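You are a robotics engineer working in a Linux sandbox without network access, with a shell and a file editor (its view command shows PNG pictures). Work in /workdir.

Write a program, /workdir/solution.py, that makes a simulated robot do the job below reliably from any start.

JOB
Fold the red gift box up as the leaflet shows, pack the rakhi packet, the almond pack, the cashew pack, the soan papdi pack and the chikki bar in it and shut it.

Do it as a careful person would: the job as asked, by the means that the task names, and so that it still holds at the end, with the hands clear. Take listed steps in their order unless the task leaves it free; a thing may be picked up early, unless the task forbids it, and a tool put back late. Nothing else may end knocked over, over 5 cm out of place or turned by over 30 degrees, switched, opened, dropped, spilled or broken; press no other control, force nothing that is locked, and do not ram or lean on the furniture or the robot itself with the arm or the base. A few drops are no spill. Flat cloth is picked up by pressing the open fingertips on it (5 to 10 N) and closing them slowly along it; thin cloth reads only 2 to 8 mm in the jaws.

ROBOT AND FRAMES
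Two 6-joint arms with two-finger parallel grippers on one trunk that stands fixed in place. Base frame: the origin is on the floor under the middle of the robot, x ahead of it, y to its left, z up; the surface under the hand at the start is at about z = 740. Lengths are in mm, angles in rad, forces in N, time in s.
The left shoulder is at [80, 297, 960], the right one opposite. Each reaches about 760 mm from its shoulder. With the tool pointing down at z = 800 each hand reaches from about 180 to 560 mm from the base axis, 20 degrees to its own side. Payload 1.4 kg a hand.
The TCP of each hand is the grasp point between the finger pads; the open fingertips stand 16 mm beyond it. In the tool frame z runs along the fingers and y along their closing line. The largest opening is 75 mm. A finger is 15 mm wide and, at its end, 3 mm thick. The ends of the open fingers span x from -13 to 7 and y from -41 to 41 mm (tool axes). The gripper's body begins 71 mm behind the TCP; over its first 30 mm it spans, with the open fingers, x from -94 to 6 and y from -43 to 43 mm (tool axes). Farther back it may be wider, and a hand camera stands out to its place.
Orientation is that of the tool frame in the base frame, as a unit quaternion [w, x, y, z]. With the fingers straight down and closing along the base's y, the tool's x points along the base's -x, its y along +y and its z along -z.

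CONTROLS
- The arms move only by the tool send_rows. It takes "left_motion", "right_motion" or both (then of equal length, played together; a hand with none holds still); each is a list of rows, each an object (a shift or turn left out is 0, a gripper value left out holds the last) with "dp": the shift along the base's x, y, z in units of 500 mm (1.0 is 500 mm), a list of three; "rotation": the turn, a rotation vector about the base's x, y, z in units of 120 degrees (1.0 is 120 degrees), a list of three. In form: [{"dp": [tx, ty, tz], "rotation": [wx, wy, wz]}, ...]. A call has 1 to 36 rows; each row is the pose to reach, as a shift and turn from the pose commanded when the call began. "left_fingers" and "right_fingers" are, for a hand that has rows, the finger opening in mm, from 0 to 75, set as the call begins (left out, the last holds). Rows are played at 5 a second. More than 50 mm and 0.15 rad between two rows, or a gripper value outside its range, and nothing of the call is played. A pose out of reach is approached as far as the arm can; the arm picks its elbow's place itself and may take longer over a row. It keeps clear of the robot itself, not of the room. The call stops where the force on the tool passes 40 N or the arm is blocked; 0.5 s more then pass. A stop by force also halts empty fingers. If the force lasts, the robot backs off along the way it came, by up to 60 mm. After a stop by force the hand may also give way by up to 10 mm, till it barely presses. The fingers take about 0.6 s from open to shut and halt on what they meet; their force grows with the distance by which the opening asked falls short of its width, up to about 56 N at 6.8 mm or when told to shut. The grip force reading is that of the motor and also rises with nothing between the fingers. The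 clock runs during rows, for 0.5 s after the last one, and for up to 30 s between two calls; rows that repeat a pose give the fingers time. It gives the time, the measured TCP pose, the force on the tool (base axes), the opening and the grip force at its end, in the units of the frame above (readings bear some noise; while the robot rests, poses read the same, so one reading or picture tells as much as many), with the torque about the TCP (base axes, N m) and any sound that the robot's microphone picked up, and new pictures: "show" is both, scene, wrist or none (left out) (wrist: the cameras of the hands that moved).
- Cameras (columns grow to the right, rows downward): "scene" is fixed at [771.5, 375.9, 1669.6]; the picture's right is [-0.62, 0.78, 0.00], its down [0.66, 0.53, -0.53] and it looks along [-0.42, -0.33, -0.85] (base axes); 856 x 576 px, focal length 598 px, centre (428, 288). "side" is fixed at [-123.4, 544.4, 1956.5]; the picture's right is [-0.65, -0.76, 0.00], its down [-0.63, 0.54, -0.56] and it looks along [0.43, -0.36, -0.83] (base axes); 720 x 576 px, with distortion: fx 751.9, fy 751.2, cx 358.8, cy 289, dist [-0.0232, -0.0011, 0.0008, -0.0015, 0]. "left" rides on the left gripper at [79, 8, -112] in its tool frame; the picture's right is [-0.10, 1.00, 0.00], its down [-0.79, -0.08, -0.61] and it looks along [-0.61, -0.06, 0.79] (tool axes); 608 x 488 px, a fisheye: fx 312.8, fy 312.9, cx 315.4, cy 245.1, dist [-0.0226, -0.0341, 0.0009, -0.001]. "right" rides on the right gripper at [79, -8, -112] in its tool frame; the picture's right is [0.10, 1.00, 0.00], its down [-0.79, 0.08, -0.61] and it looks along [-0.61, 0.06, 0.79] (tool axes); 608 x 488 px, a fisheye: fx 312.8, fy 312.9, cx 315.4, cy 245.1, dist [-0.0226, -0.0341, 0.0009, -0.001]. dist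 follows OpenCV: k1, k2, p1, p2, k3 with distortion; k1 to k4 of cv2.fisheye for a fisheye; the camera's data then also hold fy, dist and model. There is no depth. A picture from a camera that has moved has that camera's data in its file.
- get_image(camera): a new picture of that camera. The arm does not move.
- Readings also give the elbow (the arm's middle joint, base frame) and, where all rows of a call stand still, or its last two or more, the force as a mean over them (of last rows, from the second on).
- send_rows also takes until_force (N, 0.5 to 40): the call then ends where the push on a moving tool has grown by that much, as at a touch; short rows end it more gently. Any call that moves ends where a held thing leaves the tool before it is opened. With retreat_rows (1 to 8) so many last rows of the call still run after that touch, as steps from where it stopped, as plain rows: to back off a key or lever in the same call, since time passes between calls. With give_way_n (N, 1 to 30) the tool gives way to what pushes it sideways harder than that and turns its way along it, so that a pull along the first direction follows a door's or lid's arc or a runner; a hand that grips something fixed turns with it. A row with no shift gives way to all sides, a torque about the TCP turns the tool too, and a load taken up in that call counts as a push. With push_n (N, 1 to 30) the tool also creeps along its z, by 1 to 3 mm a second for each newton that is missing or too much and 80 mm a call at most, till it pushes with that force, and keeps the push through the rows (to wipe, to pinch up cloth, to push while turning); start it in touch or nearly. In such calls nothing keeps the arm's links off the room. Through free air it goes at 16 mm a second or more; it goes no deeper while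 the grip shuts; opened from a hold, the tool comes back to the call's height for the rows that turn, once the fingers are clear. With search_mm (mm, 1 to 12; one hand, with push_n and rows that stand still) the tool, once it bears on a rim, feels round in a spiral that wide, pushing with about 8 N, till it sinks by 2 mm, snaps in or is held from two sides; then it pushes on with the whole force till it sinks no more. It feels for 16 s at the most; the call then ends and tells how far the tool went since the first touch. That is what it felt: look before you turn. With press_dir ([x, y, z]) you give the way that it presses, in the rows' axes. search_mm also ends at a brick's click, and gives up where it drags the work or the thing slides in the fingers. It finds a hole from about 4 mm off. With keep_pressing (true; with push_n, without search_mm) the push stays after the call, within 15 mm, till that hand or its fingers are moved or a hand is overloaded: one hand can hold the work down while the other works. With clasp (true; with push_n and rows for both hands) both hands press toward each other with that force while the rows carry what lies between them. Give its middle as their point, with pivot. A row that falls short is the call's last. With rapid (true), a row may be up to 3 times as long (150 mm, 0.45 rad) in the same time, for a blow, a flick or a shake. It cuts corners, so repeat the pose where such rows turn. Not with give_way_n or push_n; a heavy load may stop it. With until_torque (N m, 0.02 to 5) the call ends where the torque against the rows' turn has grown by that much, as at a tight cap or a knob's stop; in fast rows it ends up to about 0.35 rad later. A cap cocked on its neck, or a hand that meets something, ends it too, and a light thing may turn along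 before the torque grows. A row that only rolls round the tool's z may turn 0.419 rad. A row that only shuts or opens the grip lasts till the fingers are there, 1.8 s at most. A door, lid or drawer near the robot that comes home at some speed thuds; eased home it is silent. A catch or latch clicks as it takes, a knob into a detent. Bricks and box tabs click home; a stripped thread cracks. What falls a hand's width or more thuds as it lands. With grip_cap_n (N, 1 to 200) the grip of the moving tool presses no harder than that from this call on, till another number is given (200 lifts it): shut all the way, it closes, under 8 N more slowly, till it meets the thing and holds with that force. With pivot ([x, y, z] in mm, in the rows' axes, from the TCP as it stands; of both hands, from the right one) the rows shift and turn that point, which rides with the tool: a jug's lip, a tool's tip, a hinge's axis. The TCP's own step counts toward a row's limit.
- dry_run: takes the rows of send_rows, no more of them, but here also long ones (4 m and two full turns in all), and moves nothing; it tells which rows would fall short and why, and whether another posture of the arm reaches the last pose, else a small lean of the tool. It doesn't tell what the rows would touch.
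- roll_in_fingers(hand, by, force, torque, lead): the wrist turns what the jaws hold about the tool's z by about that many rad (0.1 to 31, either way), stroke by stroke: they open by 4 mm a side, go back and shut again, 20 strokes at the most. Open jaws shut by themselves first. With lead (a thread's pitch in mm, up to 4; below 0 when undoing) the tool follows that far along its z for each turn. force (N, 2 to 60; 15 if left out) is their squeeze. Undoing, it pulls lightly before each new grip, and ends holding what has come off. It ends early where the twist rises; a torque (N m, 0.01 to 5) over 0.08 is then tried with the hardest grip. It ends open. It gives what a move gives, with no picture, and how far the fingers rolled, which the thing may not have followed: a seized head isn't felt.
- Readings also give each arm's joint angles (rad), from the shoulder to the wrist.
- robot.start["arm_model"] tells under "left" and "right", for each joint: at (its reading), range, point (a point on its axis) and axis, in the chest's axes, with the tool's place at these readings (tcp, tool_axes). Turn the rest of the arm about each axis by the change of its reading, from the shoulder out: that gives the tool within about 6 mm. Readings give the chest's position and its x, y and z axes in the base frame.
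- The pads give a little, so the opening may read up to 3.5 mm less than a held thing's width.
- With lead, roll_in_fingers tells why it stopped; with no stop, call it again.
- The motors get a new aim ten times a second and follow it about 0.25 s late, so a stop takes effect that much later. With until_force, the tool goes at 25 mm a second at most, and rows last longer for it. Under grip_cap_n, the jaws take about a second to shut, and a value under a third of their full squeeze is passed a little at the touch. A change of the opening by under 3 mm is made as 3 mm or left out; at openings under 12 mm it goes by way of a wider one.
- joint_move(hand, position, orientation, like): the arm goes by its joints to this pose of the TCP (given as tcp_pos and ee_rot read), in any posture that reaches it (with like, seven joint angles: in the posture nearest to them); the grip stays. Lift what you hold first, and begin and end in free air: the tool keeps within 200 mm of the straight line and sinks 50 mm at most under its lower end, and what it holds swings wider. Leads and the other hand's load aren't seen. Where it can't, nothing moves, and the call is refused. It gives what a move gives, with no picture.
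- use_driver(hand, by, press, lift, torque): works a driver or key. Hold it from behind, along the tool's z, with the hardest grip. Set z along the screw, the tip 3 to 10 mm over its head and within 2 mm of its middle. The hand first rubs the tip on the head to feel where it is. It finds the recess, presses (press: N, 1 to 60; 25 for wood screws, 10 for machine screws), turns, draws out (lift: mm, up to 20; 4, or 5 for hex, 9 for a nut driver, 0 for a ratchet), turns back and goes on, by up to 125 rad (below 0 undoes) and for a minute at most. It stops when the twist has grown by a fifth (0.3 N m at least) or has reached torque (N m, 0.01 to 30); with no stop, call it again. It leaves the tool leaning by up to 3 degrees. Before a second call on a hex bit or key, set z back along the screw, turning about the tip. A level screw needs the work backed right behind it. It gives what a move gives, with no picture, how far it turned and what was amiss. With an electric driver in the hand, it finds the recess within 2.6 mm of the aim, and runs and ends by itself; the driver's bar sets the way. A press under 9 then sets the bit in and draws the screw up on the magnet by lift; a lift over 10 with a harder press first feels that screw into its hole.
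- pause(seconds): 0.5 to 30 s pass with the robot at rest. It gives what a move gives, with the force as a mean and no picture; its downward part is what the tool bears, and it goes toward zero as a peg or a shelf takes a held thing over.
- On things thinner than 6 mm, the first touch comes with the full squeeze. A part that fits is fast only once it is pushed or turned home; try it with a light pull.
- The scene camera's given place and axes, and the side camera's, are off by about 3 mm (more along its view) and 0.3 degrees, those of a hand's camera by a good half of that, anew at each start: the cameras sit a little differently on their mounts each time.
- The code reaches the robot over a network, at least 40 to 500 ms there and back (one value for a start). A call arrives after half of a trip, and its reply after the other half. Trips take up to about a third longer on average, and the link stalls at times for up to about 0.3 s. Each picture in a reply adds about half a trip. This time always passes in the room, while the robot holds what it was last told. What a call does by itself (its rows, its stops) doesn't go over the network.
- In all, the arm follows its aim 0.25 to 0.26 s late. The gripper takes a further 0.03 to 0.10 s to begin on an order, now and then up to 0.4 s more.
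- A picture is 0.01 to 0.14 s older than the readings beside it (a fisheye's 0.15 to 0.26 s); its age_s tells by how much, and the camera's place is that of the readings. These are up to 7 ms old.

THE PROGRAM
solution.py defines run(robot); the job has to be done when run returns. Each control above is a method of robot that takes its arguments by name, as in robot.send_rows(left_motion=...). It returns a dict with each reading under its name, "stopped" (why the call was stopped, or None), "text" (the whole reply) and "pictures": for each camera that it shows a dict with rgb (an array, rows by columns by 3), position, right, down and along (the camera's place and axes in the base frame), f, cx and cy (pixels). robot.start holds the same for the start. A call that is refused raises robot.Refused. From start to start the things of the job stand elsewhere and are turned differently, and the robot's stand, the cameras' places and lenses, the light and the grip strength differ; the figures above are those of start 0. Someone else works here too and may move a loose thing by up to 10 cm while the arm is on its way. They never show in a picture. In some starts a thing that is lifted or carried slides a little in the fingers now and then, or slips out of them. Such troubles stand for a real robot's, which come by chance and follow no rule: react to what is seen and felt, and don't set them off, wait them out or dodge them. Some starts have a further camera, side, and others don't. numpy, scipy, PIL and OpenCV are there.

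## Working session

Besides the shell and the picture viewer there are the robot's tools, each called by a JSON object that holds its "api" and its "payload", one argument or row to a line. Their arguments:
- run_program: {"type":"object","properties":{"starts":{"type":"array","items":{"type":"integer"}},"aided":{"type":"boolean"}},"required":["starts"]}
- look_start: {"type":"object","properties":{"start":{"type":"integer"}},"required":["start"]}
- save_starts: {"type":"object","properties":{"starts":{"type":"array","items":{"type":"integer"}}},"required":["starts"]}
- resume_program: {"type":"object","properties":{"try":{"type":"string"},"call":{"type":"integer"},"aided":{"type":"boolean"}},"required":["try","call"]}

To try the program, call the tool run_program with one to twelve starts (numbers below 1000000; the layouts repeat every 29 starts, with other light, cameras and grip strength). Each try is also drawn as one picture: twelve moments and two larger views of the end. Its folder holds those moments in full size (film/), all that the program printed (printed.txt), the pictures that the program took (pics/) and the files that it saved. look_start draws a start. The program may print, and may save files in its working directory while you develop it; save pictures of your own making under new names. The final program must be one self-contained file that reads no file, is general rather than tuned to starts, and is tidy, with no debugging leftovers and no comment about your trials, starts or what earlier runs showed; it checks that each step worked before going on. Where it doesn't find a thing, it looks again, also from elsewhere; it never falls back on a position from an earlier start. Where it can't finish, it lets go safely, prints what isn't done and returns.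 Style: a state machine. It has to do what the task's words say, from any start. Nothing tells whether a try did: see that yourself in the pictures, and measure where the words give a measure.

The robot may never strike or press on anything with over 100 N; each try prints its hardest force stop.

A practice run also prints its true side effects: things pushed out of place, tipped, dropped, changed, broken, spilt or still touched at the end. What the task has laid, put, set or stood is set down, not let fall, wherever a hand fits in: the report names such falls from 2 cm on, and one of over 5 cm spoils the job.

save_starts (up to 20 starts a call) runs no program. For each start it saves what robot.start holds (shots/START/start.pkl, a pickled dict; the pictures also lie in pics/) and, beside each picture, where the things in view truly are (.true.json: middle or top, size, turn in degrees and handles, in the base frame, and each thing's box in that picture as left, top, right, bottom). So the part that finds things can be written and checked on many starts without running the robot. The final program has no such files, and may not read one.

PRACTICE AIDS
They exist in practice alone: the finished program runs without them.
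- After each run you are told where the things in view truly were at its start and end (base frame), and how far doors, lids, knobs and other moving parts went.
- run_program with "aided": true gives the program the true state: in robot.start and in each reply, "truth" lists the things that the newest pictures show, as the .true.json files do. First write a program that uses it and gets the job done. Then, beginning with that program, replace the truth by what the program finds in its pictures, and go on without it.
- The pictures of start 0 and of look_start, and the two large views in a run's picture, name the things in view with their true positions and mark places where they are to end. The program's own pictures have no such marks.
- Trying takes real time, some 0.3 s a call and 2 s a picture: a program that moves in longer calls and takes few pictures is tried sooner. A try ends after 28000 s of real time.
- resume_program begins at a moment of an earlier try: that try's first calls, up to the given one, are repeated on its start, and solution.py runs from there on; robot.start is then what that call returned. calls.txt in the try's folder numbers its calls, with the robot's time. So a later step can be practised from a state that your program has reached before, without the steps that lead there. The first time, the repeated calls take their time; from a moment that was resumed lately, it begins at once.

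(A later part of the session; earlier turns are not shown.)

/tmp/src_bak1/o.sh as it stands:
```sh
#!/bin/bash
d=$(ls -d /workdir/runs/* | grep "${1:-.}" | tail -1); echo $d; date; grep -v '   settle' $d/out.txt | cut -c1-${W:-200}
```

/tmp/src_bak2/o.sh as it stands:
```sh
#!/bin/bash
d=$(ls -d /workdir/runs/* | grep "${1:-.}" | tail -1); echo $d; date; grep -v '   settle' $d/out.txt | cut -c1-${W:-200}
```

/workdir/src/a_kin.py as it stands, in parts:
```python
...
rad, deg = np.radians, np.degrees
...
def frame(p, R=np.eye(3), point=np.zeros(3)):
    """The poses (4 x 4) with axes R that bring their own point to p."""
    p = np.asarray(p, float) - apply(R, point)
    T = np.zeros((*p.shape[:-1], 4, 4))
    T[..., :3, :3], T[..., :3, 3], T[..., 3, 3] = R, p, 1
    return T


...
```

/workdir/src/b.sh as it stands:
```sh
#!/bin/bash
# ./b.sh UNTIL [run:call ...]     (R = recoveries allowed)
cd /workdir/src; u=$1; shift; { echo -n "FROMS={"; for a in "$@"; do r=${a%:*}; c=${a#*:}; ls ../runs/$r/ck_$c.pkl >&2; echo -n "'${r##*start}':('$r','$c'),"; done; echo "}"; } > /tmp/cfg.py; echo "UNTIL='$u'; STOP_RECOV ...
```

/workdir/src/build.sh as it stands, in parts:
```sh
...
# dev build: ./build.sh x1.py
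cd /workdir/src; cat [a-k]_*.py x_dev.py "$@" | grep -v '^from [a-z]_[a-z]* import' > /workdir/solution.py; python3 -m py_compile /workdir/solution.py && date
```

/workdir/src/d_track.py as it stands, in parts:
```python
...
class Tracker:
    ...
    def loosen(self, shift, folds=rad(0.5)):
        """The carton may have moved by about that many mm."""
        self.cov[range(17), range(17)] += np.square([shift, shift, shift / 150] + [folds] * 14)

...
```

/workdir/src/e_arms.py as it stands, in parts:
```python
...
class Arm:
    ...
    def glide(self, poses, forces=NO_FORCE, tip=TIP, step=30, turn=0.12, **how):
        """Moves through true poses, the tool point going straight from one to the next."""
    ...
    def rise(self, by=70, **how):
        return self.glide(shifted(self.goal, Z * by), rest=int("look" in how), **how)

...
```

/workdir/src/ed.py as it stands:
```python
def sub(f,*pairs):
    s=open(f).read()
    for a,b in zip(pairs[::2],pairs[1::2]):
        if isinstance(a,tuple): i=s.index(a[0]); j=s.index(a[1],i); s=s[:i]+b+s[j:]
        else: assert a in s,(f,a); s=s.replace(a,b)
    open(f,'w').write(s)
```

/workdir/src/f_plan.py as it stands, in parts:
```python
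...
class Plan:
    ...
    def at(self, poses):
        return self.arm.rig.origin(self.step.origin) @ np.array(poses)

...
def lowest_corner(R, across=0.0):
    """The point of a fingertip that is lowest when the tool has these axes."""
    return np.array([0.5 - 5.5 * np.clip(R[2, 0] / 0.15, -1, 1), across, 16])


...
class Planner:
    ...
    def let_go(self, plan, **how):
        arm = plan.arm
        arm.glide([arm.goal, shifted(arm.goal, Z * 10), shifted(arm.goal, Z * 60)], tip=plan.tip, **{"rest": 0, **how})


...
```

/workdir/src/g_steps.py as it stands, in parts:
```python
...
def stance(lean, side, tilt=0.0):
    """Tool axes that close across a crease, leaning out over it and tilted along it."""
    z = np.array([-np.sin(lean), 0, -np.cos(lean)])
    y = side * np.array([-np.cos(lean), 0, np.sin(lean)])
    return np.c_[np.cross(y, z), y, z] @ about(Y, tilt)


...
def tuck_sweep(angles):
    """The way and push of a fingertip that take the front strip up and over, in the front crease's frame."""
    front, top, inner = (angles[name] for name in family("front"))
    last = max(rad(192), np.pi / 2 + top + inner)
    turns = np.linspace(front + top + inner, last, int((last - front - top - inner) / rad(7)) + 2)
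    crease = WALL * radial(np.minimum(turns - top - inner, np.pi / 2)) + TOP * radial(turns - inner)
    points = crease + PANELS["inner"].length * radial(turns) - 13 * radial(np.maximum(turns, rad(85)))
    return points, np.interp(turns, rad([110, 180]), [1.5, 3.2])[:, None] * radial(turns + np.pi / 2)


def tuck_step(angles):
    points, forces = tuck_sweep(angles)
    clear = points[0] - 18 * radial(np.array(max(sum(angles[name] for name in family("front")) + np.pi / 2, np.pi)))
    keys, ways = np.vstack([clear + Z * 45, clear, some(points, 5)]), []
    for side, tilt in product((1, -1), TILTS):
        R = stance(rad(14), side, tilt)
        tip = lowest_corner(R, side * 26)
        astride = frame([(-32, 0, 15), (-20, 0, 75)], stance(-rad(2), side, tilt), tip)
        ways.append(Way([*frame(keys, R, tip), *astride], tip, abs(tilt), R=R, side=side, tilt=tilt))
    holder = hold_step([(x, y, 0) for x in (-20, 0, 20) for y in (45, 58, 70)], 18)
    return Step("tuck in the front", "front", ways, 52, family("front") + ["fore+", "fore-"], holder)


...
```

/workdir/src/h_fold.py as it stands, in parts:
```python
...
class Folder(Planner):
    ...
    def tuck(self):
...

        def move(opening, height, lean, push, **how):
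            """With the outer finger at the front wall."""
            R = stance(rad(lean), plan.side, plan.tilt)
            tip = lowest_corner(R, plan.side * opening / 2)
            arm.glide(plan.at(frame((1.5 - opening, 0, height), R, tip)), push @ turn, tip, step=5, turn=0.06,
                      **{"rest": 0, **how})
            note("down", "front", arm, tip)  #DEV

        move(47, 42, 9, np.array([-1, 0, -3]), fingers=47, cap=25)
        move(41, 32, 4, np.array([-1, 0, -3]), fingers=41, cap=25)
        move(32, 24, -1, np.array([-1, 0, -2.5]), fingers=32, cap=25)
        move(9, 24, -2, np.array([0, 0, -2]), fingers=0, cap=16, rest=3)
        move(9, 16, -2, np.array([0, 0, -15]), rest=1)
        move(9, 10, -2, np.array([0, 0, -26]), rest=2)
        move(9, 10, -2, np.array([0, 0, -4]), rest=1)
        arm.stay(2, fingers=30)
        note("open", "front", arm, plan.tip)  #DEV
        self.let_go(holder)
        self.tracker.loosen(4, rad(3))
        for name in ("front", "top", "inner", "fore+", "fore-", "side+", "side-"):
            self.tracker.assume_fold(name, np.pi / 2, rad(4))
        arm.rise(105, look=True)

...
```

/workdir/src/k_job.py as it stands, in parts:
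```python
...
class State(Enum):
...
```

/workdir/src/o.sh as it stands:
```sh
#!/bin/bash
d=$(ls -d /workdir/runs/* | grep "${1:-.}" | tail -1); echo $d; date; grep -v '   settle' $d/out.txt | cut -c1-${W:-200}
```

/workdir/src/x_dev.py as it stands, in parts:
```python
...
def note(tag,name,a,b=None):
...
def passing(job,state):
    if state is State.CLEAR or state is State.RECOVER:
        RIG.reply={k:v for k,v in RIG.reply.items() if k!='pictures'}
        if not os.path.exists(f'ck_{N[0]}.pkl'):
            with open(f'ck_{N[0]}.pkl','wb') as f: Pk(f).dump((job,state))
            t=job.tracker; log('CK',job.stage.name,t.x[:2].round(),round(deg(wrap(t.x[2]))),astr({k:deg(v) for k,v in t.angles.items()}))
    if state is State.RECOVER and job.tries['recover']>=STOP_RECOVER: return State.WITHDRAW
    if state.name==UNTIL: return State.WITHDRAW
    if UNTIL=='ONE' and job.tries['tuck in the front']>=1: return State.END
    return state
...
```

```bash
cd /workdir/src; cat > /tmp/e.py <<'EOF'
from ed import sub
sub('g_steps.py','last = max(rad(192)','last = max(rad(176)')
sub('h_fold.py',('        def move(opening, height','        self.tracker.loosen(4, rad(3))'),'''        def move(opening, height, lean, push, **how):
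            """With the outer finger at the front wall."""
            R = stance(rad(lean), plan.side, plan.tilt)
            tip = lowest_corner(R, plan.side * opening / 2)
            arm.glide(plan.at(frame((1.5 - opening * np.cos(rad(lean)), 0, height), R, tip)), np.array(push) @ turn, tip, step=5, turn=0.06,
                      **{"rest": 0, **how})
            note("down", "front", arm, tip)  #DEV

        move(45, 55, 20, (-1.5, 0, -2), fingers=45, cap=25)
        move(33, 55, 26, (-1.5, 0, -2), fingers=33, cap=25)
        move(22, 55, 30, (-1.5, 0, -3), fingers=22, cap=25)
        move(22, 48, 26, (-1.5, 0, -10))
        move(22, 40, 12, (-1, 0, -10))
        move(22, 24, 0, (-1, 0, -8))
        move(22, 12, -2, (-1, 0, -6))
        move(9, 12, -2, (0, 0, -2), fingers=0, cap=16, rest=3)
        move(9, 10, -2, (0, 0, -10), rest=1)
        move(60, 14, 0, (0, 0, 0), fingers=66, rest=2)
        arm.rise(70)
        self.let_go(holder)
''','        arm.rise(105, look=True)','        arm.rise(35, look=True)')
EOF
./pp /tmp/e.py; R=0 ./b.sh ONE 044_start31:263 044_start33:181 044_start36:210 044_start49:248 044_start29:206 044_start37:201 2>&1 | tail -1
```

```text
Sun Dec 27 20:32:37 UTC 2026
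```

{"api": "resume_program", "payload": {
  "try": "044_start31",
  "call": 263,
  "aided": true
}}

```text
start 31: the program crashed; ended at 562 s after 22 calls; force stops 0; side effects: gift is still touched; gift back is still touched; picture: runs/049_start31/film.png
truly, at the start (base frame, mm): red gift box middle [480.0, 141.0, 741.0], turned 149.0 degrees; rakhi packet middle [525.0, 490.0, 748.0], turned -24.0 degrees; red gift box inside top [480.0, 140.0, 743.0], turned 149.0 degrees; almond pack middle [557.0, 329.0, 753.0], turned 178.0 degrees; cashew pack middle [378.0, 386.0, 750.0], turned -137.0 degrees; soan papdi pack middle [689.0, 343.0, 750.0], turned 165.0 degrees; chikki bar middle [562.0, -331.0, 748.0], turned -140.0 degrees; red gift box right lid wing middle [264.0, 9.0, 741.0], turned to 0.0 degrees (shut 90.0, open 0.0); red gift box lid middle [366.0, -48.0, 741.0], turned to 0.0 degrees (shut 90.0, open 0.0); red gift box lid flap middle [313.0, -137.0, 741.0], turned to 0.0 degrees (shut 90.0, open 0.0); red gift box right back ear middle [313.0, 111.0, 741.0], turned to 0.0 degrees (shut 90.0, open 0.0); red gift box back wall middle [422.0, 44.0, 741.0], turned to 0.0 degrees (shut 90.0, open 0.0); red gift box left lid wing middle [465.0, -112.0, 741.0], turned to 0.0 degrees (shut 90.0, open 0.0); red gift box right side middle [371.0, 207.0, 741.0], turned to 0.0 degrees (shut 90.0, open 0.0); red gift box left back ear middle [532.0, -21.0, 741.0], turned to 0.0 degrees (shut 90.0, open 0.0); red gift box left side middle [590.0, 75.0, 742.0], turned to -0.0 degrees (shut 90.0, open 0.0)
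truly, at the end (base frame, mm): red gift box middle [411.0, 32.0, 741.0], turned 179.0 degrees; rakhi packet middle [525.0, 490.0, 748.0], turned -24.0 degrees; red gift box inside top [411.0, 30.0, 743.0], turned 179.0 degrees; almond pack middle [390.0, 492.0, 750.0], turned 179.0 degrees; cashew pack middle [378.0, 386.0, 750.0], turned -137.0 degrees; soan papdi pack middle [689.0, 343.0, 750.0], turned 165.0 degrees; chikki bar middle [567.0, -341.0, 748.0], turned 90.0 degrees; red gift box back wall middle [409.0, -81.0, 741.0], turned to 0.1 degrees (shut 90.0, open 0.0); red gift box right back ear middle [335.0, -51.0, 770.0], turned to 86.8 degrees (shut 90.0, open 0.0); red gift box inner wall middle [414.0, 139.0, 814.0], turned to 16.5 degrees (shut 90.0, open 0.0); red gift box left back ear middle [485.0, -56.0, 772.0], turned to 84.9 degrees (shut 90.0, open 0.0); red gift box wall top middle [415.0, 151.0, 787.0], turned to 47.1 degrees (shut 90.0, open 0.0); red gift box right side middle [308.0, 35.0, 768.0], turned to 86.6 degrees (shut 90.0, open 0.0); red gift box front wall middle [414.0, 135.0, 763.0], turned to 51.9 degrees (shut 90.0, open 0.0); red gift box right front ear middle [340.0, 119.0, 770.0], turned to 87.1 degrees (shut 90.0, open 0.0); red gift box left front ear middle [490.0, 116.0, 772.0], turned to 84.3 degrees (shut 90.0, open 0.0)
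truly, parts that move: red gift box right lid wing turns from 90 (shut) to 0 (open) degrees: 0 at the start, 0 to 0 on the way, 0 at the end; red gift box lid turns from 90 (shut) to 0 (open) degrees: 0 at the start, -0.1 to 0 on the way, -0.1 at the end; red gift box lid flap turns from 90 (shut) to 0 (open) degrees: 0 at the start, 0 to 0 on the way, 0 at the end; red gift box right back ear turns from 90 (shut) to 0 (open) degrees: 0 at the start, 0 to 86.9 on the way, 86.8 at the end; red gift box back wall turns from 90 (shut) to 0 (open) degrees: 0 at the start, 0 to 0.1 on the way, 0.1 at the end; red gift box left lid wing turns from 90 (shut) to 0 (open) degrees: 0 at the start, 0 to 0 on the way, 0 at the end; red gift box right side turns from 90 (shut) to 0 (open) degrees: 0 at the start, 0 to 87.1 on the way, 86.6 at the end; red gift box left back ear turns from 90 (shut) to 0 (open) degrees: 0 at the start, 0 to 84.9 on the way, 84.9 at the end
Traceback (most recent call last):
  File "solution.py", line 2457, in run
    job.run(state)
    ~~~~~~~^^^^^^^
  File "solution.py", line 2133, in run
    state = getattr(self, state.name.lower())()
            ~~~~~~~^^^^^^^^^^^^^^^^^^^^^^^^^^
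AttributeError: 'Job' object has no attribute 'end'. Did you mean: 'bend'?
```

```bash
cd /workdir/src; for s in 31; do W=165 ./o.sh start$s | grep -v "see \|scan" | sed -n '7,24p'; done
```

```text
269   sweep [-29.4   1.6  90.5] aim [-31.2  -0.   86.3] w 51.8 g 0.2 F [3. 3. 2.] tr 14 0.02 front=90 top=16 inner=21 side+=86 fore+=90 fore-=92 [411.0, 32.0, 741.0]
270   sweep [-46.6   1.4  61.5] aim [-45.3  -0.   57.3] w 52.2 g 0.4 F [-1. -1.  4.] tr 21 0.04 front=91 top=48 inner=29 side+=86 fore+=92 fore-=97 [411.0, 32.0, 741
271   down [-44.3   1.3  61.8] aim [-40.8  -0.   55. ] w 45.0 g 2.0 F [ 0. -1.  3.] tr 9 0.02 front=91 top=49 inner=28 side+=86 fore+=94 fore-=97 [411.0, 32.0, 741.0
272   down [-32.    1.2  62.1] aim [-28.2  -0.   55. ] w 33.3 g 1.8 F [ 1. -2.  4.] tr 9 0.03 front=91 top=46 inner=24 side+=86 fore+=100 fore-=97 [411.0, 32.0, 741.
273   down [-22.1   1.2  61.3] aim [-17.6  -0.   55. ] w 22.1 g 1.3 F [-0. -1.  5.] tr 16 0.03 front=91 top=42 inner=20 side+=86 fore+=98 fore-=96 [411.0, 32.0, 741.
274   down [-22.3   1.5  55.8] aim [-18.3  -0.   48. ] w 22.2 g 0.9 F [ 2. -1. 15.] tr 49 0.13 front=91 top=48 inner=22 side+=86 fore+=97 fore-=96 [411.0, 32.0, 741.
275   down [-24.5   1.6  50.5] aim [-20.  -0.  40.] w 22.1 g 1.1 F [ 2.  3. 15.] tr 46 0.10 front=91 top=59 inner=26 side+=86 fore+=97 fore-=98 [411.0, 32.0, 741.0] 
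276   down [-25.4   1.6  46.7] aim [-20.5  -0.   24. ] w 21.9 g 0.0 F [ 3.  1. 16.] tr 51 0.06 front=91 top=67 inner=29 side+=86 fore+=98 fore-=98 [411.0, 32.0, 741.
277   down [-25.7   1.6  45.7] aim [-20.5   0.   12. ] w 21.8 g 0.1 F [ 3.  1. 18.] tr 55 0.06 front=91 top=67 inner=32 side+=86 fore+=98 fore-=98 [411.0, 32.0, 741.
278   down [-15.3   0.9  46.5] aim [-7.5 -0.  12. ] w 18.7 g 12.3 F [ 1.  2. 12.] tr 39 0.06 front=91 top=68 inner=34 side+=87 fore+=98 fore-=98 [411.0, 32.0, 741.0]
279   down [-15.5   0.7  44. ] aim [-7.5 -0.  10. ] w 18.2 g 12.6 F [-1. -1. 24.] tr 72 0.08 front=91 top=70 inner=34 side+=87 fore+=98 fore-=98 [411.0, 32.0, 741.0]
280   down [-54.1  -1.1  18.4] aim [-58.5   0.   14. ] w 65.9 g 0.2 F [2. 2. 0.] tr 7 0.02 front=78 top=52 inner=17 side+=87 fore+=88 fore-=87 [411.0, 32.0, 741.0] 1
282 STOP None ['right hand out of reach, approached as far as the arm can: row 1 (row 1: the arm would meet the other arm; short by 20.0 mm and 0.052 rad)']
282   trail [[73.54, 0.04]]
285 CK FRONT [404.  28.] 178 front=60 top=91 inner=92 side+=86 fore+=90 aft+=88 side-=83 fore-=90 aft-=85
```

```bash
cd /workdir/src; cat > /tmp/e.py <<'EOF'
from ed import sub
sub('g_steps.py','last = max(rad(176)','last = max(rad(192)','frame([(-32, 0, 15), (-20, 0, 75)]','frame([(-40, 0, 15), (-32, 0, 85)]')
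sub('h_fold.py',('        def move(opening, height','        self.tracker.loosen(4, rad(3))'),'''        def move(opening, outer, height, lean, push, **how):
            """Takes the outer fingertip that far from the front wall, and the inner one to that height."""
            R = stance(rad(lean), plan.side, plan.tilt)
            tip = lowest_corner(R, plan.side * opening / 2)
            arm.glide(plan.at(frame((outer - opening, 0, height), R, tip)), -push * Z, tip, step=5, turn=0.06,
                      **{"rest": 0, **how})
            note("down", "front", arm, tip)  #DEV

        for opening, height, lean in ((45, 36, 8), (37, 26, 2), (28, 18, -2)):
            move(opening, 1, height, lean, 2.5, fingers=opening, cap=25)
        move(9, 1, 16, -2, 0, fingers=0, cap=14, rest=3)
        for lean in (-7, -14):
            if arm.opening > 10.8:
                move(arm.opening, 1, 10, lean, 4, fingers=0, cap=35, rest=2)
        move(9, 1, 8, -2, 22, rest=2)
        move(9, 1, 8, -2, 2)
        move(60, 26, 14, 0, 0, fingers=66, rest=2)
        arm.rise(70)
        self.let_go(holder)
''')
sub('x_dev.py',"job.tries['tuck in the front']>=1: return State.END","job.tries['tuck in the front']>=1: return State.WITHDRAW")
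EOF
./pp /tmp/e.py; R=0 ./b.sh ONE 044_start29:206 044_start37:201 2>&1 | tail -1
```

```text
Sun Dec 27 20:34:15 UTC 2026
```

{"api": "resume_program", "payload": {
  "try": "044_start29",
  "call": 206,
  "aided": true
}}

```text
start 29: the program ran to its end; ended at 461 s after 27 calls; force stops 0; side effects: none; picture: runs/050_start29/film.png
truly, at the start (base frame, mm): red gift box middle [366.0, 102.0, 741.0], turned -165.0 degrees; rakhi packet middle [285.0, 304.0, 751.0], turned 147.0 degrees; red gift box inside top [366.0, 101.0, 743.0], turned -165.0 degrees; almond pack middle [398.0, 281.0, 753.0], turned 14.0 degrees; cashew pack middle [406.0, 387.0, 750.0], turned -50.0 degrees; soan papdi pack middle [608.0, 286.0, 750.0], turned -35.0 degrees; chikki bar middle [496.0, -363.0, 748.0], turned 111.0 degrees; red gift box right back ear middle [272.0, -40.0, 741.0], turned to 0.0 degrees (shut 90.0, open 0.0); red gift box right side middle [242.0, 68.0, 742.0], turned to -0.0 degrees (shut 90.0, open 0.0); red gift box back wall middle [396.0, -7.0, 741.0], turned to -0.0 degrees (shut 90.0, open 0.0); red gift box right lid wing middle [312.0, -145.0, 741.0], turned to 0.0 degrees (shut 90.0, open 0.0); red gift box inner wall middle [320.0, 269.0, 741.0], turned to 0.0 degrees (shut 90.0, open 0.0); red gift box wall top middle [328.0, 240.0, 741.0], turned to 0.0 degrees (shut 90.0, open 0.0); red gift box lid middle [424.0, -111.0, 741.0], turned to 0.0 degrees (shut 90.0, open 0.0); red gift box front wall middle [336.0, 212.0, 741.0], turned to -0.0 degrees (shut 90.0, open 0.0); red gift box right front ear middle [213.0, 177.0, 742.0], turned to -0.0 degrees (shut 90.0, open 0.0)
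truly, at the end (base frame, mm): red gift box middle [390.0, 20.0, 741.0], turned -179.0 degrees; rakhi packet middle [373.0, 484.0, 748.0], turned 180.0 degrees; red gift box inside top [390.0, 18.0, 743.0], turned -179.0 degrees; almond pack middle [508.0, 349.0, 750.0], turned 45.0 degrees; cashew pack middle [406.0, 387.0, 750.0], turned -50.0 degrees; soan papdi pack middle [608.0, 286.0, 750.0], turned -35.0 degrees; chikki bar middle [422.0, -388.0, 748.0], turned 180.0 degrees; red gift box wall top middle [387.0, 138.0, 787.0], turned to 55.7 degrees (shut 90.0, open 0.0); red gift box inner wall middle [388.0, 115.0, 805.0], turned to 37.0 degrees (shut 90.0, open 0.0); red gift box lid flap middle [396.0, -305.0, 742.0], turned to 0.2 degrees (shut 90.0, open 0.0); red gift box lid middle [394.0, -202.0, 742.0], turned to -0.0 degrees (shut 90.0, open 0.0); red gift box right lid wing middle [277.0, -207.0, 742.0], turned to 0.3 degrees (shut 90.0, open 0.0); red gift box right front ear middle [315.0, 102.0, 769.0], turned to 88.7 degrees (shut 90.0, open 0.0); red gift box front wall middle [388.0, 123.0, 763.0], turned to 52.0 degrees (shut 90.0, open 0.0); red gift box left lid wing middle [512.0, -203.0, 742.0], turned to 0.2 degrees (shut 90.0, open 0.0); red gift box right back ear middle [318.0, -66.0, 769.0], turned to 88.0 degrees (shut 90.0, open 0.0)
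truly, parts that move: red gift box right back ear turns from 90 (shut) to 0 (open) degrees: 0 at the start, -78.8 to 172 on the way, 88 at the end; red gift box right side turns from 90 (shut) to 0 (open) degrees: -0 at the start, -0 to 161.7 on the way, 87.9 at the end; red gift box back wall turns from 90 (shut) to 0 (open) degrees: -0 at the start, -3.5 to 0.3 on the way, 0 at the end; red gift box right lid wing turns from 90 (shut) to 0 (open) degrees: 0 at the start, 0 to 0.4 on the way, 0.3 at the end; red gift box inner wall turns from 90 (shut) to 0 (open) degrees: 0 at the start, -0.3 to 68.3 on the way, 37 at the end; red gift box wall top turns from 90 (shut) to 0 (open) degrees: 0 at the start, 0 to 97.5 on the way, 55.7 at the end; red gift box lid turns from 90 (shut) to 0 (open) degrees: 0 at the start, -0.1 to 2.7 on the way, -0 at the end; red gift box front wall turns from 90 (shut) to 0 (open) degrees: -0 at the start, -0.3 to 90.5 on the way, 52 at the end
Not done: folding the front wall, locking the front wall, folding the wings and the flap, folding the back wall, shutting the lid, packing the rakhi packet, packing the almond pack, packing the cashew pack, packing the soan papdi pack, packing the chikki bar
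```

```bash
cd /workdir/src; for s in 29; do W=165 ./o.sh start$s | grep -v "see \|scan" | sed -n '7,24p'; done; grep -n "SHUT THE" -A60 ../runs/044_start29/out.txt | grep -v "settle\|scan" | sed 's/ w [0-9.]* g [0-9.]*//' | cut -c1-190 | head -64
```

```text
212   sweep [-34.2   1.   83.2] aim [-35.8  -0.   81.3] w 52.0 g 0.1 F [2. 4. 4.] tr 10 0.01 front=90 top=19 inner=31 side+=88 fore+=90 fore-=90 [388.0, 30.0, 741.0]
213   sweep [-44.7  -0.2  45.2] aim [-44.7  -0.   44.7] w 52.2 g 1.1 F [-1. -1.  4.] tr 21 0.07 front=90 top=66 inner=33 side+=88 fore+=90 fore-=91 [388.0, 30.0, 741
214   down [-43.4   1.2  36.9] aim [-44.  -0.  36.] w 45.4 g 0.1 F [ 1. -1.  4.] tr 12 0.03 front=90 top=78 inner=33 side+=88 fore+=92 fore-=94 [388.0, 30.0, 741.0] 
215   down [-35.6   1.   30.3] aim [-36.  -0.  26.] w 37.0 g 0.1 F [2. 2. 4.] tr 14 0.03 front=90 top=91 inner=33 side+=89 fore+=93 fore-=93 [388.0, 30.0, 741.0] -17
216 HEARD stopped in row 2 (left hand): the held thing left the tool; the commanded pose is now the measured one
216 STOP stopped in row 2 (left hand): the held thing left the tool; the commanded pose is now the measured one []
216   trail [[18.87, 0.03]]
216   down [-26.5   2.   27.7] aim [-26.5   2.   27.7] w 28.0 g 4.8 F [ 0.  0. -0.] tr 0 0.00 front=90 top=98 inner=42 side+=90 fore+=92 fore-=92 [387.0, 30.0, 742.0
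217   down [-12.2   0.2  25.1] aim [-8. -0. 16.] w 18.7 g 9.0 F [-1. -1.  7.] tr 16 0.02 front=90 top=97 inner=60 side+=90 fore+=91 fore-=91 [387.0, 28.0, 741.0] -17
218   down [-21.6   0.3  23.4] aim [-17.7   0.   10. ] w 19.0 g 35.4 F [ 5.  1. 12.] tr 27 0.07 front=90 top=97 inner=60 side+=90 fore+=91 fore-=91 [388.0, 26.0, 741
219   down [-27.9  -0.6  22.6] aim [-18.   0.  10.] w 21.3 g 37.9 F [ 6.  3. 10.] tr 28 0.10 front=90 top=97 inner=61 side+=90 fore+=92 fore-=92 [390.0, 19.0, 742.0]
220   down [-18.9  -0.9  19. ] aim [-8. -0.  8.] w 17.3 g 31.1 F [-1.  0. 27.] tr 69 0.13 front=89 top=94 inner=68 side+=90 fore+=90 fore-=90 [390.0, 19.0, 741.0] -1
221   down [-20.3  -3.3  23.3] aim [-8. -0.  8.] w 17.1 g 30.9 F [2. 3. 6.] tr 20 0.05 front=89 top=93 inner=68 side+=90 fore+=90 fore-=90 [390.0, 19.0, 741.0] -179.
222   down [-42.9  -3.2  19.5] aim [-34.  -0.  14.] w 66.2 g 0.7 F [-0. -1.  2.] tr 9 0.02 front=87 top=84 inner=53 side+=89 fore+=89 fore-=89 [390.0, 19.0, 741.0] -
227 CK FRONT [390.  21.] -179 front=55 top=89 inner=89 side+=87 fore+=90 aft+=87 side-=86 fore-=90 aft-=84
229 resync left [-0.1  0.4 -2.4]
233 END FRONT t 461.3 {'find the box': 1, 'look': 1, 'move the chikki bar aside': 1, 'move the rakhi packet aside': 1, 'move the almond pack aside': 3, 'slide the ca
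468:397 t=766 SHUT THE LID  right score 1.73 at [ -0. 318.  56.] z [-0.01, 0.64, -0.77] x [-1.0, -0.0, 0.0] | left score 1.92 at [ -0. -89.  60.] z [0.01, -0.44, -0.9] x [-1.0, -0.0, 0.0] ga
469-399 see left 124/138  [ 0.8 -0.5] 0.0 
470-400 see left 125/139  [ 0.8 -0.5] 0.0 
473-402   astride [-3.9  0.4 42.7] aim [-4.8 -0.  44. ] F [-0. -1.  2.] tr 4 0.01 front=90 top=89 inner=90 side+=89 fore+=90 side-=89 [388.0, 32.0, 741.0] -179.0 
474-404   swing [ 41.6  -0.2 180. ] aim [ 42.7  -0.  180.6] F [ 1. -3. -1.] tr 8 0.03 lid=9 flap=74 wing+=93 wing-=95 [388.0, 33.0, 741.0] -179.0 
475-405   swing [ -6.4  -0.7 178.2] aim [ -4.8  -0.  177. ] F [ 3. -3. -0.] tr 5 0.00 lid=9 flap=74 wing+=93 wing-=95 [388.0, 33.0, 741.0] -179.0 
476-406   swing [-36.7   0.2 160.5] aim [-37.6  -0.  162.4] F [ 3. -4.  0.] tr 6 0.01 lid=16 flap=74 wing+=93 wing-=95 [388.0, 35.0, 741.0] -179.0 
477-407   swing [-62.9   1.4 144.8] aim [-60.8  -0.  141.6] F [ 2. -1.  2.] tr 11 0.02 lid=31 flap=74 wing+=93 wing-=95 [388.0, 35.0, 741.0] -179.0 
478-408   swing [-84.3   0.8 123.9] aim [-82.3  -0.  121.8] F [ 2. -2.  1.] tr 10 0.02 back=90 lid=47 flap=74 wing+=93 wing-=94 [388.0, 35.0, 741.0] -179.0 
479-409   swing [-90.7   0.8 115.6] aim [-90.9  -0.  109.9] F [ 4. -2.  4.] tr 18 0.04 back=90 lid=53 flap=73 wing+=93 wing-=94 [388.0, 35.0, 741.0] -179.0 
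480-410   swing [-92.4   0.6 113.2] aim [-97.7  -0.   97. ] F [ 8. -4. 12.] tr 34 0.06 back=90 lid=54 flap=71 wing+=93 wing-=94 [388.0, 35.0, 741.0] -179.0 
481-411   swing [-94.7   1.2 112.3] aim [-102.8   -0.    83.3] F [11. -3. 16.] tr 52 0.10 back=90 lid=54 flap=70 wing+=93 wing-=94 [388.0, 37.0, 741.0] -179.0 
482-412   swing [-96.4   1.4 111.4] aim [-105.9   -0.    69. ] F [15. -3. 21.] tr 67 0.13 back=90 lid=54 flap=69 wing+=93 wing-=94 [389.0, 38.0, 741.0] -179.0 
483-412   in [ 4.1 -0.5 40. ] aim [-4.8 -0.  44. ] F [ 6.  0. -1.] tr 9 0.02 front=90 top=89 inner=90 fore+=90 [389.0, 38.0, 741.0] -179.0 
484-413   out [-111.7    3.6   78.3] aim [-105.9   -0.    69. ] F [-0.  1.  6.] tr 39 0.11 back=86 lid=78 flap=-47 wing+=92 wing-=94 [390.0, 51.0, 741.0] -179.0 
485-414   home [-104.8    3.1   47.1] aim [-107.1   -0.    54.4] F [-1.  1. 12.] tr 74 0.22 back=88 lid=95 flap=-67 wing+=92 wing-=94 [390.0, 47.0, 741.0] -179.0 
486-415 see right 36/72 LOW [ -1.2 -15.5] 0.0 lid=90/84 flap=90/-0
487-415   free [-107.3   -0.7  114.3] aim [-107.1   -0.   114.4] F [ 2. -3. -1.] tr 7 0.01 back=87 lid=84 wing+=92 wing-=94 [390.0, 47.0, 741.0] -179.0 
488-418 see scene 39/48  [  0.3 -17.9] 0.0 back=88/49 lid=89/51 flap=90/1
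489-419 see side 16/30 LOW [  0.2 -19.1] 0.1 back=87/49 lid=90/51 flap=90/1
490-420 see left 34/42  [ 0.6 -1.2] 0.1 back=87/49 lid=91/51 flap=90/1
491-421 see scene 38/46  [ 0.3 -1.6] 0.1 back=87/49 lid=91/51 flap=90/1
492-422 see side 25/38  [ 0.3 -1.7] 0.1 back=87/49 lid=91/51 flap=90/1
497-422 CK SHUT [390.  47.] -179 front=87 top=89 inner=90 back=15 lid=91 flap=90 side+=89 fore+=90 aft+=89 wing+=89 side-=89 fore-=90 aft-=85 wing-=88
498:422 t=802 SHUT THE LID  right score 1.93 at [ -0. 140. 142.] z [-0.01, 0.47, -0.88] x [-1.0, -0.0, 0.0] | left score 1.93 at [ -0. -89.  60.] z [0.01, -0.44, -0.9] x [-1.0, -0.0, 0.0] ga
499-424 see right 32/62 LOW [ 0.1 -0.4] -0.2 back=15/49 lid=91/51 flap=90/1 wing-=88/94
500-425 see scene 25/45 LOW [-0.  -0.3] -0.3 back=15/49 lid=90/51 flap=90/1 wing-=88/94
501-426 see side 32/64 LOW [-0.  -0.3] -0.3 back=15/49 lid=90/51 flap=90/1 wing-=88/94
502-426 TROUBLE the carton does not lie as expected
503-426 CK SHUT [390.  47.] -179 front=87 top=89 inner=90 back=15 lid=90 flap=90 side+=89 fore+=90 aft+=89 wing+=90 side-=89 fore-=90 aft-=85 wing-=88
504-430 see left 49/65  [0.3 1.6] -0.0 back=16/49 lid=90/51 flap=90/1 wing-=88/94
505-431 see left 47/70  [0.9 1.9] 0.0 back=15/49 lid=89/51 flap=90/1 wing-=88/94
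506-432 see left 67/89  [-0.9  0.8] 0.1 back=16/49 lid=88/51 flap=90/1 wing-=89/94
507-433 see right 10/46 LOW [-0.9  0.8] 0.1 back=16/49 lid=88/51 flap=90/1 wing-=89/94
508-434 see right 0/33 LOW [-0.9  0.8] 0.1 back=16/49 lid=88/51 flap=90/1 wing-=89/94
509-435 see right 3/39 LOW [-0.9  0.8] 0.1 back=16/49 lid=88/51 flap=90/1 wing-=89/94
510-436 see scene 44/68 LOW [-1.4  0.9] -0.1 back=17/49 lid=88/51 flap=90/1 wing-=89/94
511-437 see side 41/74 LOW [-0.7  1.2] -0.0 back=18/49 lid=87/51 flap=89/1 wing-=89/94
512-437 find_carton [261, 130, 106]
517-437 CK SHUT [390.  49.] -179 front=89 top=89 inner=90 back=23 lid=82 flap=88 side+=89 fore+=90 aft+=89 wing+=92 side-=89 fore-=90 aft-=86 wing-=91
518-440 see left 77/98  [1.5 1.2] -0.0 lid=81/51 flap=86/1
519-441 see left 60/82  [1.4 0.5] 0.0 back=25/49 lid=80/51 flap=86/1
520-442 see left 36/59 LOW [0.6 0.7] 0.1 lid=80/51 flap=86/1
521-443 see right 27/56 LOW [0.6 0.7] 0.1 back=25/49 lid=80/51 flap=86/1
522-444 see right 1/19 LOW [0.6 0.7] 0.1 back=25/49 lid=80/51 flap=86/1
523-445 see right 14/58 LOW [0.6 0.7] 0.1 back=25/49 lid=80/51 flap=86/1
524-446 see scene 37/60 LOW [-0.4  0.8] -0.1 back=26/49 lid=80/51 flap=86/1
525-447 see side 39/68 LOW [0.1 1.1] -0.0 back=26/49 lid=79/51 flap=86/1
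526-447 find_carton [291, 134, 102]
531-447 CK SHUT [390.  48.] -179 front=90 top=88 inner=90 back=28 lid=77 flap=84 side+=89 fore+=90 aft+=89 wing+=91 side-=89 fore-=90 aft-=86 wing-=93
532-450 see left 41/67 LOW [1.  0.6] 0.3 lid=77/51 flap=84/1
533-451 see left 62/100 LOW [1.6 1.2] 0.3 lid=76/51 flap=81/1
534-452 see left 70/92  [1.3 0.7] 0.4 back=30/49 lid=75/51 flap=81/1
535-453 see right 17/41 LOW [1.3 0.7] 0.4 back=30/49 lid=75/51 flap=81/1
536-454 see right 0/34 LOW [1.3 0.7] 0.4 back=30/49 lid=75/51 flap=81/1
537-455 see right 1/35 LOW [1.3 0.7] 0.4 back=30/49 lid=75/51 flap=81/1
538-456 see scene 61/72  [-0.6 -3.9] -1.1 back=30/49 lid=75/51 flap=81/1
539-457 see side 56/71  [ 1.4 -2.1] 1.3 back=31/49 lid=74/51 flap=81/1
540-457 find_carton [308, 94, 137]
545-457 CK SHUT [392.  47.] -178 front=90 top=88 inner=90 back=33 lid=71 flap=81 side+=90 fore+=90 aft+=89 wing+=91 side-=90 fore-=90 aft-=86 wing-=94
546-461 END SHUT t 881.8 {'find the box': 1, 'look': 4, 'move the chikki bar aside': 1, 'move the rakhi packet aside': 1, 'move the almond pack aside': 3, 'slide the carton within reach': 2,
```

```bash
cd /workdir/runs; for d in $(grep -l "  swing " */out.txt); do echo "$d: $(grep -m1 '  swing ' $d | grep -o 'flap=[-0-9]*\|wing.=[0-9]*' | tr '\n' ' ') | maxF $(grep '  swing ' $d | head -9 | grep -o 'F \[[^]]*\]' | tail -4 | tr '\n' ' ') | $(grep -m1 '  free ' $d | grep -o 'back=[0-9]*\|lid=[0-9]*\|flap=[-0-9]*' | tr '\n' ' ')"; done; grep -h -A14 "FOLD THE FLAP" 044_start29/out.txt 044_start37/out.txt 041_start41/out.txt | grep -E "sweep|CK" | sed 's/ w [0-9.]* g [0-9.]*//; s/front=.*flap/flap/; s/side.*//' | cut -c1-150; ls /workdir/*.md /workdir/notes* 2>/dev/null
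```

```text
034_start12/out.txt: flap=95 wing+=95 wing-=95  | maxF F [ 2. -2. -1.] F [ 3. -3.  1.] F [ 1. -2.  2.] F [1. 0. 4.]  | back=83 lid=64 flap=95 
035_start12/out.txt:  | maxF F [ 1. -2.  1.] F [0. 1. 1.] F [1. 0. 1.] F [-0.  3.  0.]  | back=14 
036_start12/out.txt: wing-=95  | maxF F [12. -3. 11.] F [17. -4. 16.] F [17. -0. 20.] F [20. -2. 25.]  | back=72 lid=3 
038_start12/out.txt: flap=78 wing+=95 wing-=95  | maxF F [ 2. -1.  2.] F [ 4. -3.  3.] F [1. 2. 6.] F [ 0. -0.  3.]  | back=88 lid=93 flap=86 
041_start41/out.txt: flap=78 wing+=91 wing-=96  | maxF F [ 3. -1.  4.] F [ 2. -1.  3.] F [ 2. -0.  6.] F [1. 2. 6.]  | back=88 lid=91 flap=88 
044_start29/out.txt: flap=74 wing+=93 wing-=95  | maxF F [ 4. -2.  4.] F [ 8. -4. 12.] F [11. -3. 16.] F [15. -3. 21.]  | back=87 lid=84 
044_start37/out.txt: flap=77 wing+=94 wing-=96  | maxF F [ 3. -0.  6.] F [ 7. -2. 11.] F [0. 2. 5.] F [-0.  1.  4.]  | back=88 lid=92 flap=87 
309   sweep [21.5  5.5 34.5] aim [12.  -0.  30.3] F [6. 0. 0.] tr 33 0.12 lid=5 flap=32 [388.0, 29.0, 741.0] -179.0 
310   sweep [-40.6   4.   16.2] aim [-24.9  -0.   20.8] F [2. 1. 5.] tr 14 0.04 flap=146 [388.0, 32.0, 741.0] -179.0 
315 CK FLAPS [388.  31.] -179 flap=75 
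315 t=622 FOLD THE BACK WALL UP  right score 1.28 at [ 95. 252.  41.] z [-0.06, 0.4, -0.91] x [-0.0, -0.9, -0.4] | left score 0.64 at [-30. -43.  20.]
308   sweep [21.3  0.9 34.4] aim [11.7 -0.  30.4] F [ 7.  2. -0.] tr 33 0.12 lid=5 flap=44 [381.0, 20.0, 741.0] -178.0 
309   sweep [-35.   -0.1  14.9] aim [-24.9  -0.   20.8] F [3. 0. 3.] tr 15 0.05 flap=148 [381.0, 20.0, 741.0] -178.0 
314 CK FLAPS [380.  18.] -179 flap=78 
314 t=746 FOLD THE BACK WALL UP  right score 1.60 at [ 94. 252.  41.] z [-0.08, 0.4, -0.91] x [-0.0, -0.9, -0.4] | left score 0.67 at [-30. -43.  20.]
359   sweep [22.7  0.1 33.2] aim [12.   0.  30.3] F [6. 0. 1.] lid=4 flap=45 [404.0, 19.0, 741.0] -180.0 
360   sweep [-35.9  -0.9  13.7] aim [-24.9   0.   20.8] F [ 2. -0.  3.] flap=152 [404.0, 19.0, 741.0] -180.0 
365 CK FLAPS [403.  14.] 180 flap=78 
365 t=754 FOLD THE BACK WALL UP  right score 1.55 at [ 96. 252.  41.] z [-0.02, 0.41, -0.91] x [-0.0, -0.9, -0.4] | left score 0.61 at [-30. -43.  20.
```

```bash
cd /workdir/src; sed -n '1,/def scan_folds/p' j_see.py; sed -n '/^class Tracker/,$p' d_track.py
```

```text
from i_pack import *  #DEV
# ---------------------------------------------------------------- finding things

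# Two sets of places to look from: x, y outward, z and the tilt ahead.
LOOKOUTS = (((380, 110, 980, 12), (420, 330, 1010, 28), (320, 300, 950, -10)),
            ((340, 130, 950, -5), (430, 160, 1010, 30), (390, 330, 980, 10)))
# The hue of each pack (degrees, against the table's colour): middle, spread; least and most saturation.
HUES = {"rakhi packet": (80, 12, 0.3, 2), "soan papdi pack": (140, 35, 0.1, 2), "chikki bar": (48, 16, 0.45, 2),
        "almond pack": (22, 20, 0.12, 0.55)}
# The leaflet's board, and spots (along, up) on its red pictures and on the white between them.
BOARD, BOARD_LEAN = np.array([420.0, 297]), rad(28)
PICTURES = [(a, 222) for a in range(-162, 163, 81)] + [(a, 134) for a in range(-81, 163, 81)]
PICTURES += [(a + b, 45 + c) for a in (-101, 101) for b, c in ((-18, 0), (18, 0), (0, 18), (0, -18))]
BLANKS = [(a, b) for a in range(-162, 163, 81) for b in (183, 275)] + [(a, 45) for a in (-180, -40, 20, 185)]
BLANKS += [(-162, 134), (-140, 90), (140, 95)]


def ground(xs, ys, step, z=TABLE):
    """A level grid of points."""
    return np.stack(np.meshgrid(np.arange(*xs, step), np.arange(*ys, step), [z], indexing="ij"), -1)[:, :, 0]


def lattice(*spans):
    """All combinations of offsets, each from minus its span to plus its span in so many steps."""
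    return np.array(list(product(*(np.linspace(-span, span, count) if count > 1 else [0] for span, count in spans))))


def ramp(value, low, high):
    return np.clip((value - low) / (high - low), 0, 1)


def stencil(polygons, heading, step):
    """A square mask of the polygons, turned about its middle."""
    radius = int(max(norm(polygon).max() for polygon in polygons) / step) + 1
    mask = np.zeros((2 * radius + 1,) * 2, "u1")
    for polygon in polygons:
        corners = (polygon @ about(Z, heading)[:2, :2].T)[:, ::-1] / step + radius
        cv2.fillPoly(mask, [np.round(corners * 16).astype("i4")], 1, shift=4)
    return mask.astype("f4")


def best_matches(evidence, grid, headings, kernel):
    """For each heading the place (x, y, z, heading) where its kernel answers most, and that answer."""
    places, answers = [], []
    for heading in headings:
        answer = cv2.filter2D(evidence.astype("f4"), -1, kernel(heading), borderType=cv2.BORDER_CONSTANT)
        places.append([*grid.reshape(-1, 3)[answer.argmax()], heading])
        answers.append(answer.max())
    return np.array(places), np.array(answers)


def card_evidence(colour):
    """Plus one for red card, minus one for anything else that is not black."""
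    return np.where(redness(colour) > 0.3, 1.0, -1.0 * (colour.max(-1) > 55))


def pack_evidence(name, tones):
    """How much each cell of a map of tones looks like the pack's top."""
    if name in HUES:
        hue, spread, least, most = HUES[name]
        off, saturation = abs(deg(np.arctan2(tones[..., 1], tones[..., 0])) - hue), norm(tones[..., :2])
        return ramp(off, spread + 5, spread - 5) * ramp(saturation, least / 2, least) * ramp(saturation, most + 0.2, most)
    soft = cv2.GaussianBlur(tones, (0, 0), 2)
    print_contrast = cv2.GaussianBlur(abs(tones - soft)[..., 2], (0, 0), 1.5)
    return ramp(print_contrast, 0.025, 0.08) * ramp(norm(soft[..., :2]), 0.25, 0.15) * ramp(soft[..., 2], -0.7, -0.35)


class Finder:
    """Finds the carton, its folds, the packs and the furniture in pictures."""

    def __init__(self, rig):
        self.rig, self.tracker, self.white = rig, rig.tracker, {}

    def look_around(self, lookouts):
        views = []
        for arm, (x, y, z, tilt) in product(self.rig.arms, lookouts):
            arm.travel(frame([x, y * SIDE[arm.hand], z], DOWN @ about(Y, -rad(tilt))), 75, rest=1, look=True)
            views.append(self.rig.views[-1])
        return views + self.rig.snap()

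    def refit(self, views):
        for view in sorted(views, key=lambda view: view.name in HANDS):
            self.rig.see(view)
        return agreement(views)

    def find_carton(self, views):
        """Looks for the carton, folded as it is thought to be, all over the table."""
        grid, before = ground((100, 900), (-700, 700), 6), self.tracker.snapshot()
        evidence = sum(card_evidence(view.colours(grid)) * ~self.rig.hidden(view, grid) for view in views)
        frames = panel_frames(np.eye(4), self.tracker.angles)
        outlines = [place(T, PANELS[name].rim)[:, :2] for name, T in frames.items()]
        headings = rad(np.arange(0, 360, 4))
        places, answers = best_matches(evidence, grid, headings, lambda heading: stencil(outlines, heading, 6))
        fits = [(sum(view.found for view in views), before)] if self.rig.tracking else []
        for _ in range(2):  # the blank's two ends look much alike
            x, y, _, heading = places[answers.argmax()]
            answers[abs(wrap(headings - heading)) < 0.8] = -np.inf
            self.tracker.restore(before)
            self.tracker.assume([0, 1, 2], [x, y, heading], [12, 12, 0.06])
            self.refit(views)
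            fits.append((sum(view.found for view in views), self.tracker.snapshot()))
        log("find_carton", [f[0] for f in fits])  #DEV
        self.tracker.restore(max(fits, key=lambda fit: fit[0])[1])
        self.refit(views)

    def silhouette(self, view):
        """A function that tells how many square mm of red a set of panel frames explains in the view."""
        height, width = view.rgb.shape[:2]
        pixels = ground((1.5, width), (1.5, height), 3)[..., :2].swapaxes(0, 1)
        rays = view.rays(pixels)
        points = view.eye + rays * ((view.eye[2] - TABLE) / np.maximum(-rays[..., 2:], 0.15))
        evidence = card_evidence(view.sample(pixels)) * ~self.rig.hidden(view, points)
        evidence *= (3 * np.minimum(norm(points - view.eye), norm(self.tracker.box[:3, 3] - view.eye) + 200) / view.focal[0]) ** 2

        def explained(frames):
            mask = np.zeros(evidence.shape, "u1")
            for name, T in frames.items():
                corners = view.project(place(T, PANELS[name].rim)) / 3 - 0.5
                cv2.fillPoly(mask, [np.round(corners * 16).astype("i4")], 1, shift=4)
            return evidence[mask > 0].sum()

        return explained

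    def scan_folds(self, views, names):
class Tracker:
    """A Kalman filter over the carton's pose and folds and the errors of hands and cameras, fed by card edges."""

    def __init__(self):
        doubt = [1, 1, 1] + [0.01] * 14 + (HAND_DOUBT + list(NEARBY_DOUBT)) * 2 + FIXED_DOUBT * 2
        self.x, self.cov = np.zeros(len(doubt)), np.diag(np.square(doubt))
        self.seen_at = {hand: np.zeros(6) for hand in HANDS}

    @property
    def box(self):
        return frame([*self.x[:2], TABLE], about(Z, self.x[2]))

    @property
    def angles(self):
        return dict(zip(FOLDS, self.x[ANGLES]))

    def frames(self, **angles):
        return panel_frames(self.box, {**self.angles, **angles})

    def snapshot(self):
        return self.x.copy(), self.cov.copy(), dict(self.seen_at)

    def restore(self, snapshot):
        self.x, self.cov, self.seen_at = (part.copy() for part in snapshot)

    def assume(self, index, value, doubt):
        self.x[index], self.cov[index, :], self.cov[:, index] = value, 0, 0
        self.cov[index, index] = np.square(doubt)

    def assume_fold(self, name, angle, doubt):
        self.assume(3 + FOLDS.index(name), angle, doubt)

    def fold_doubt(self, name):
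        return np.sqrt(self.cov.diagonal()[3 + FOLDS.index(name)])

    def loosen(self, shift, folds=rad(0.5)):
        """The carton may have moved by about that many mm."""
        self.cov[range(17), range(17)] += np.square([shift, shift, shift / 150] + [folds] * 14)

    def nearness(self, hand, q):
        return np.exp(-((q - self.seen_at[hand]) ** 2).sum(-1) / 0.5)

    def hand_error(self, hand, q):
        basis, T = error_basis(hand, q)
        errors = self.x[CAMERA[hand]]
        return basis @ errors[:12] + self.nearness(hand, q)[..., None] * errors[18:], T

    def true_pose(self, hand, q):
        twist, T = self.hand_error(hand, q)
        return nudged(T, twist)

    def joints(self, hand, T):
        """The joint readings at which the tool truly stands at T, and their margin."""
        q, margin = solve_joints(hand, T)
        for _ in range(2):
            q, margin = solve_joints(hand, nudged(T, -self.hand_error(hand, q)[0]))
        return q, margin

    def aim(self, view):
        """Corrects the view's pose; returns how its shift and turn depend on its camera's errors."""
        errors = self.x[CAMERA[view.name]]
        if view.name not in HANDS:
            view.pose = nudged(view.told, errors)
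            return np.eye(6)
        basis, T = error_basis(view.name, view.q)
        mount, lever = np.kron(np.eye(2), T[:3, :3]), np.eye(6)
        lever[:3, 3:] = -skew(view.told[:3, 3] - T[:3, 3])
        view.tool = self.true_pose(view.name, view.q)
        view.pose = view.tool @ np.linalg.inv(T) @ nudged(view.told, mount @ errors[12:18])
        return np.hstack([lever @ basis, mount, lever])

    def edges(self, view, hidden):
        """The red faces' borders that the view should show: panel, point, pixel, normal, pixels a mm."""
        frames = self.frames()
        T = np.array(list(frames.values()))[EDGE_PANEL]
        sight = local(T, view.eye) - EDGE_POINT
        own = EDGE_POINT + np.sign(sight[:, 2:]) * Z * CARD / 2
        points = place(T, own)
        pixels = view.project(points)
        slope = np.stack([view.project(points + axis) - pixels for axis in (X, Y, Z)], -1)
        normals = unit(apply(slope @ T[:, :3, :3], np.cross(EDGE_NORMAL, Z))[:, ::-1] * (1, -1))
        outward = (apply(slope @ T[:, :3, :3], EDGE_NORMAL) * normals).sum(1)
        normals *= np.sign(outward)[:, None]
        slope = apply(flip(slope), normals)
        cut_width = -(slope * T[:, :3, 2]).sum(1) * np.sign(sight[:, 2]) * CARD
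        good = view.shows(pixels) & (abs(outward) > 0.14) & ~hidden(view, points)
        good &= card_depth(frames, view.eye, unit(points - view.eye)) > norm(sight) - 4
        clear = np.all([np.isinf(card_depth(frames, view.eye, view.rays(pixels + k * normals))) for k in (2, 4)], 0)
        good &= clear | (cut_width > 2.5)
        return EDGE_PANEL[good], own[good], pixels[good], normals[good], slope[good]

    def sensitivity(self, view, panel, own, slope):
        """The edge points in the room, and how their pixels move with the state."""
        frames = self.frames()
        points = place(np.array(list(frames.values()))[panel], own)
        J = np.zeros((len(points), len(self.x)))
        J[:, :2], J[:, 2] = slope[:, :2], np.cross(points - self.box[:3, 3], slope)[:, 2]
        creases = np.array([frames[name] @ PANELS[name].crease for name in FOLDS])
        levers = np.cross(points[:, None] - creases[:, :3, 3], slope[:, None])
        J[:, ANGLES] = -(levers * creases[:, :3, 1]).sum(-1) * MOVES_WITH[panel]
        camera = self.aim(view)
        J[:, CAMERA[view.name]] = -np.hstack([slope, np.cross(points - view.eye, slope)]) @ camera
        return points, J

    def move_on(self, hand, q):
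        """Errors that held only near the last picture's posture fade."""
        keep, i = self.nearness(hand, q), np.arange(CAMERA[hand].stop - 6, CAMERA[hand].stop)
        self.x[i] *= keep
        self.cov[i] *= keep
        self.cov[:, i] *= keep
        self.cov[i, i] += (1.05 - keep**2) * NEARBY_DOUBT**2
        self.seen_at[hand] = q

    def see(self, view, hidden):
        """Fits the state to a picture; returns how many edge points were found and how many were expected."""
        if view.name in HANDS:
            self.move_on(view.name, view.q)
        prior, information = self.x.copy(), np.linalg.inv(self.cov)
        for limit in (45, 24, 12, 6, 3, 3):
            self.aim(view)
            panel, own, pixels, normals, slope = self.edges(view, hidden)
            if len(panel) < 10:
                return 0, 0
            J = self.sensitivity(view, panel, own, slope)[1]
            reach = np.clip(2 + 2.5 * np.sqrt(((J @ self.cov) * J).sum(1)), 3, limit)
            if reach.max() < limit / 2:
                continue
            offsets, found = find_red_edges(view, pixels, normals, reach)
            target = (pixels * normals).sum(1) + offsets
            noise = np.maximum(0.7, reach / 4)
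            for _ in range(3):
                points, J = self.sensitivity(view, panel, own, slope)
                miss = target - (view.project(points) * normals).sum(1)
                weight = found / (noise**2 + miss**2) / 4
                cov = np.linalg.inv(information + (J.T * weight) @ J)
                self.x += cov @ (J.T @ (weight * miss) - information @ (self.x - prior))
        self.cov = (cov + cov.T) / 2
        self.aim(view)
        view.fit = panel, pixels, normals, offsets, found  #DEV
        return np.sum(found & (abs(miss) < 1.5)), len(found)
```

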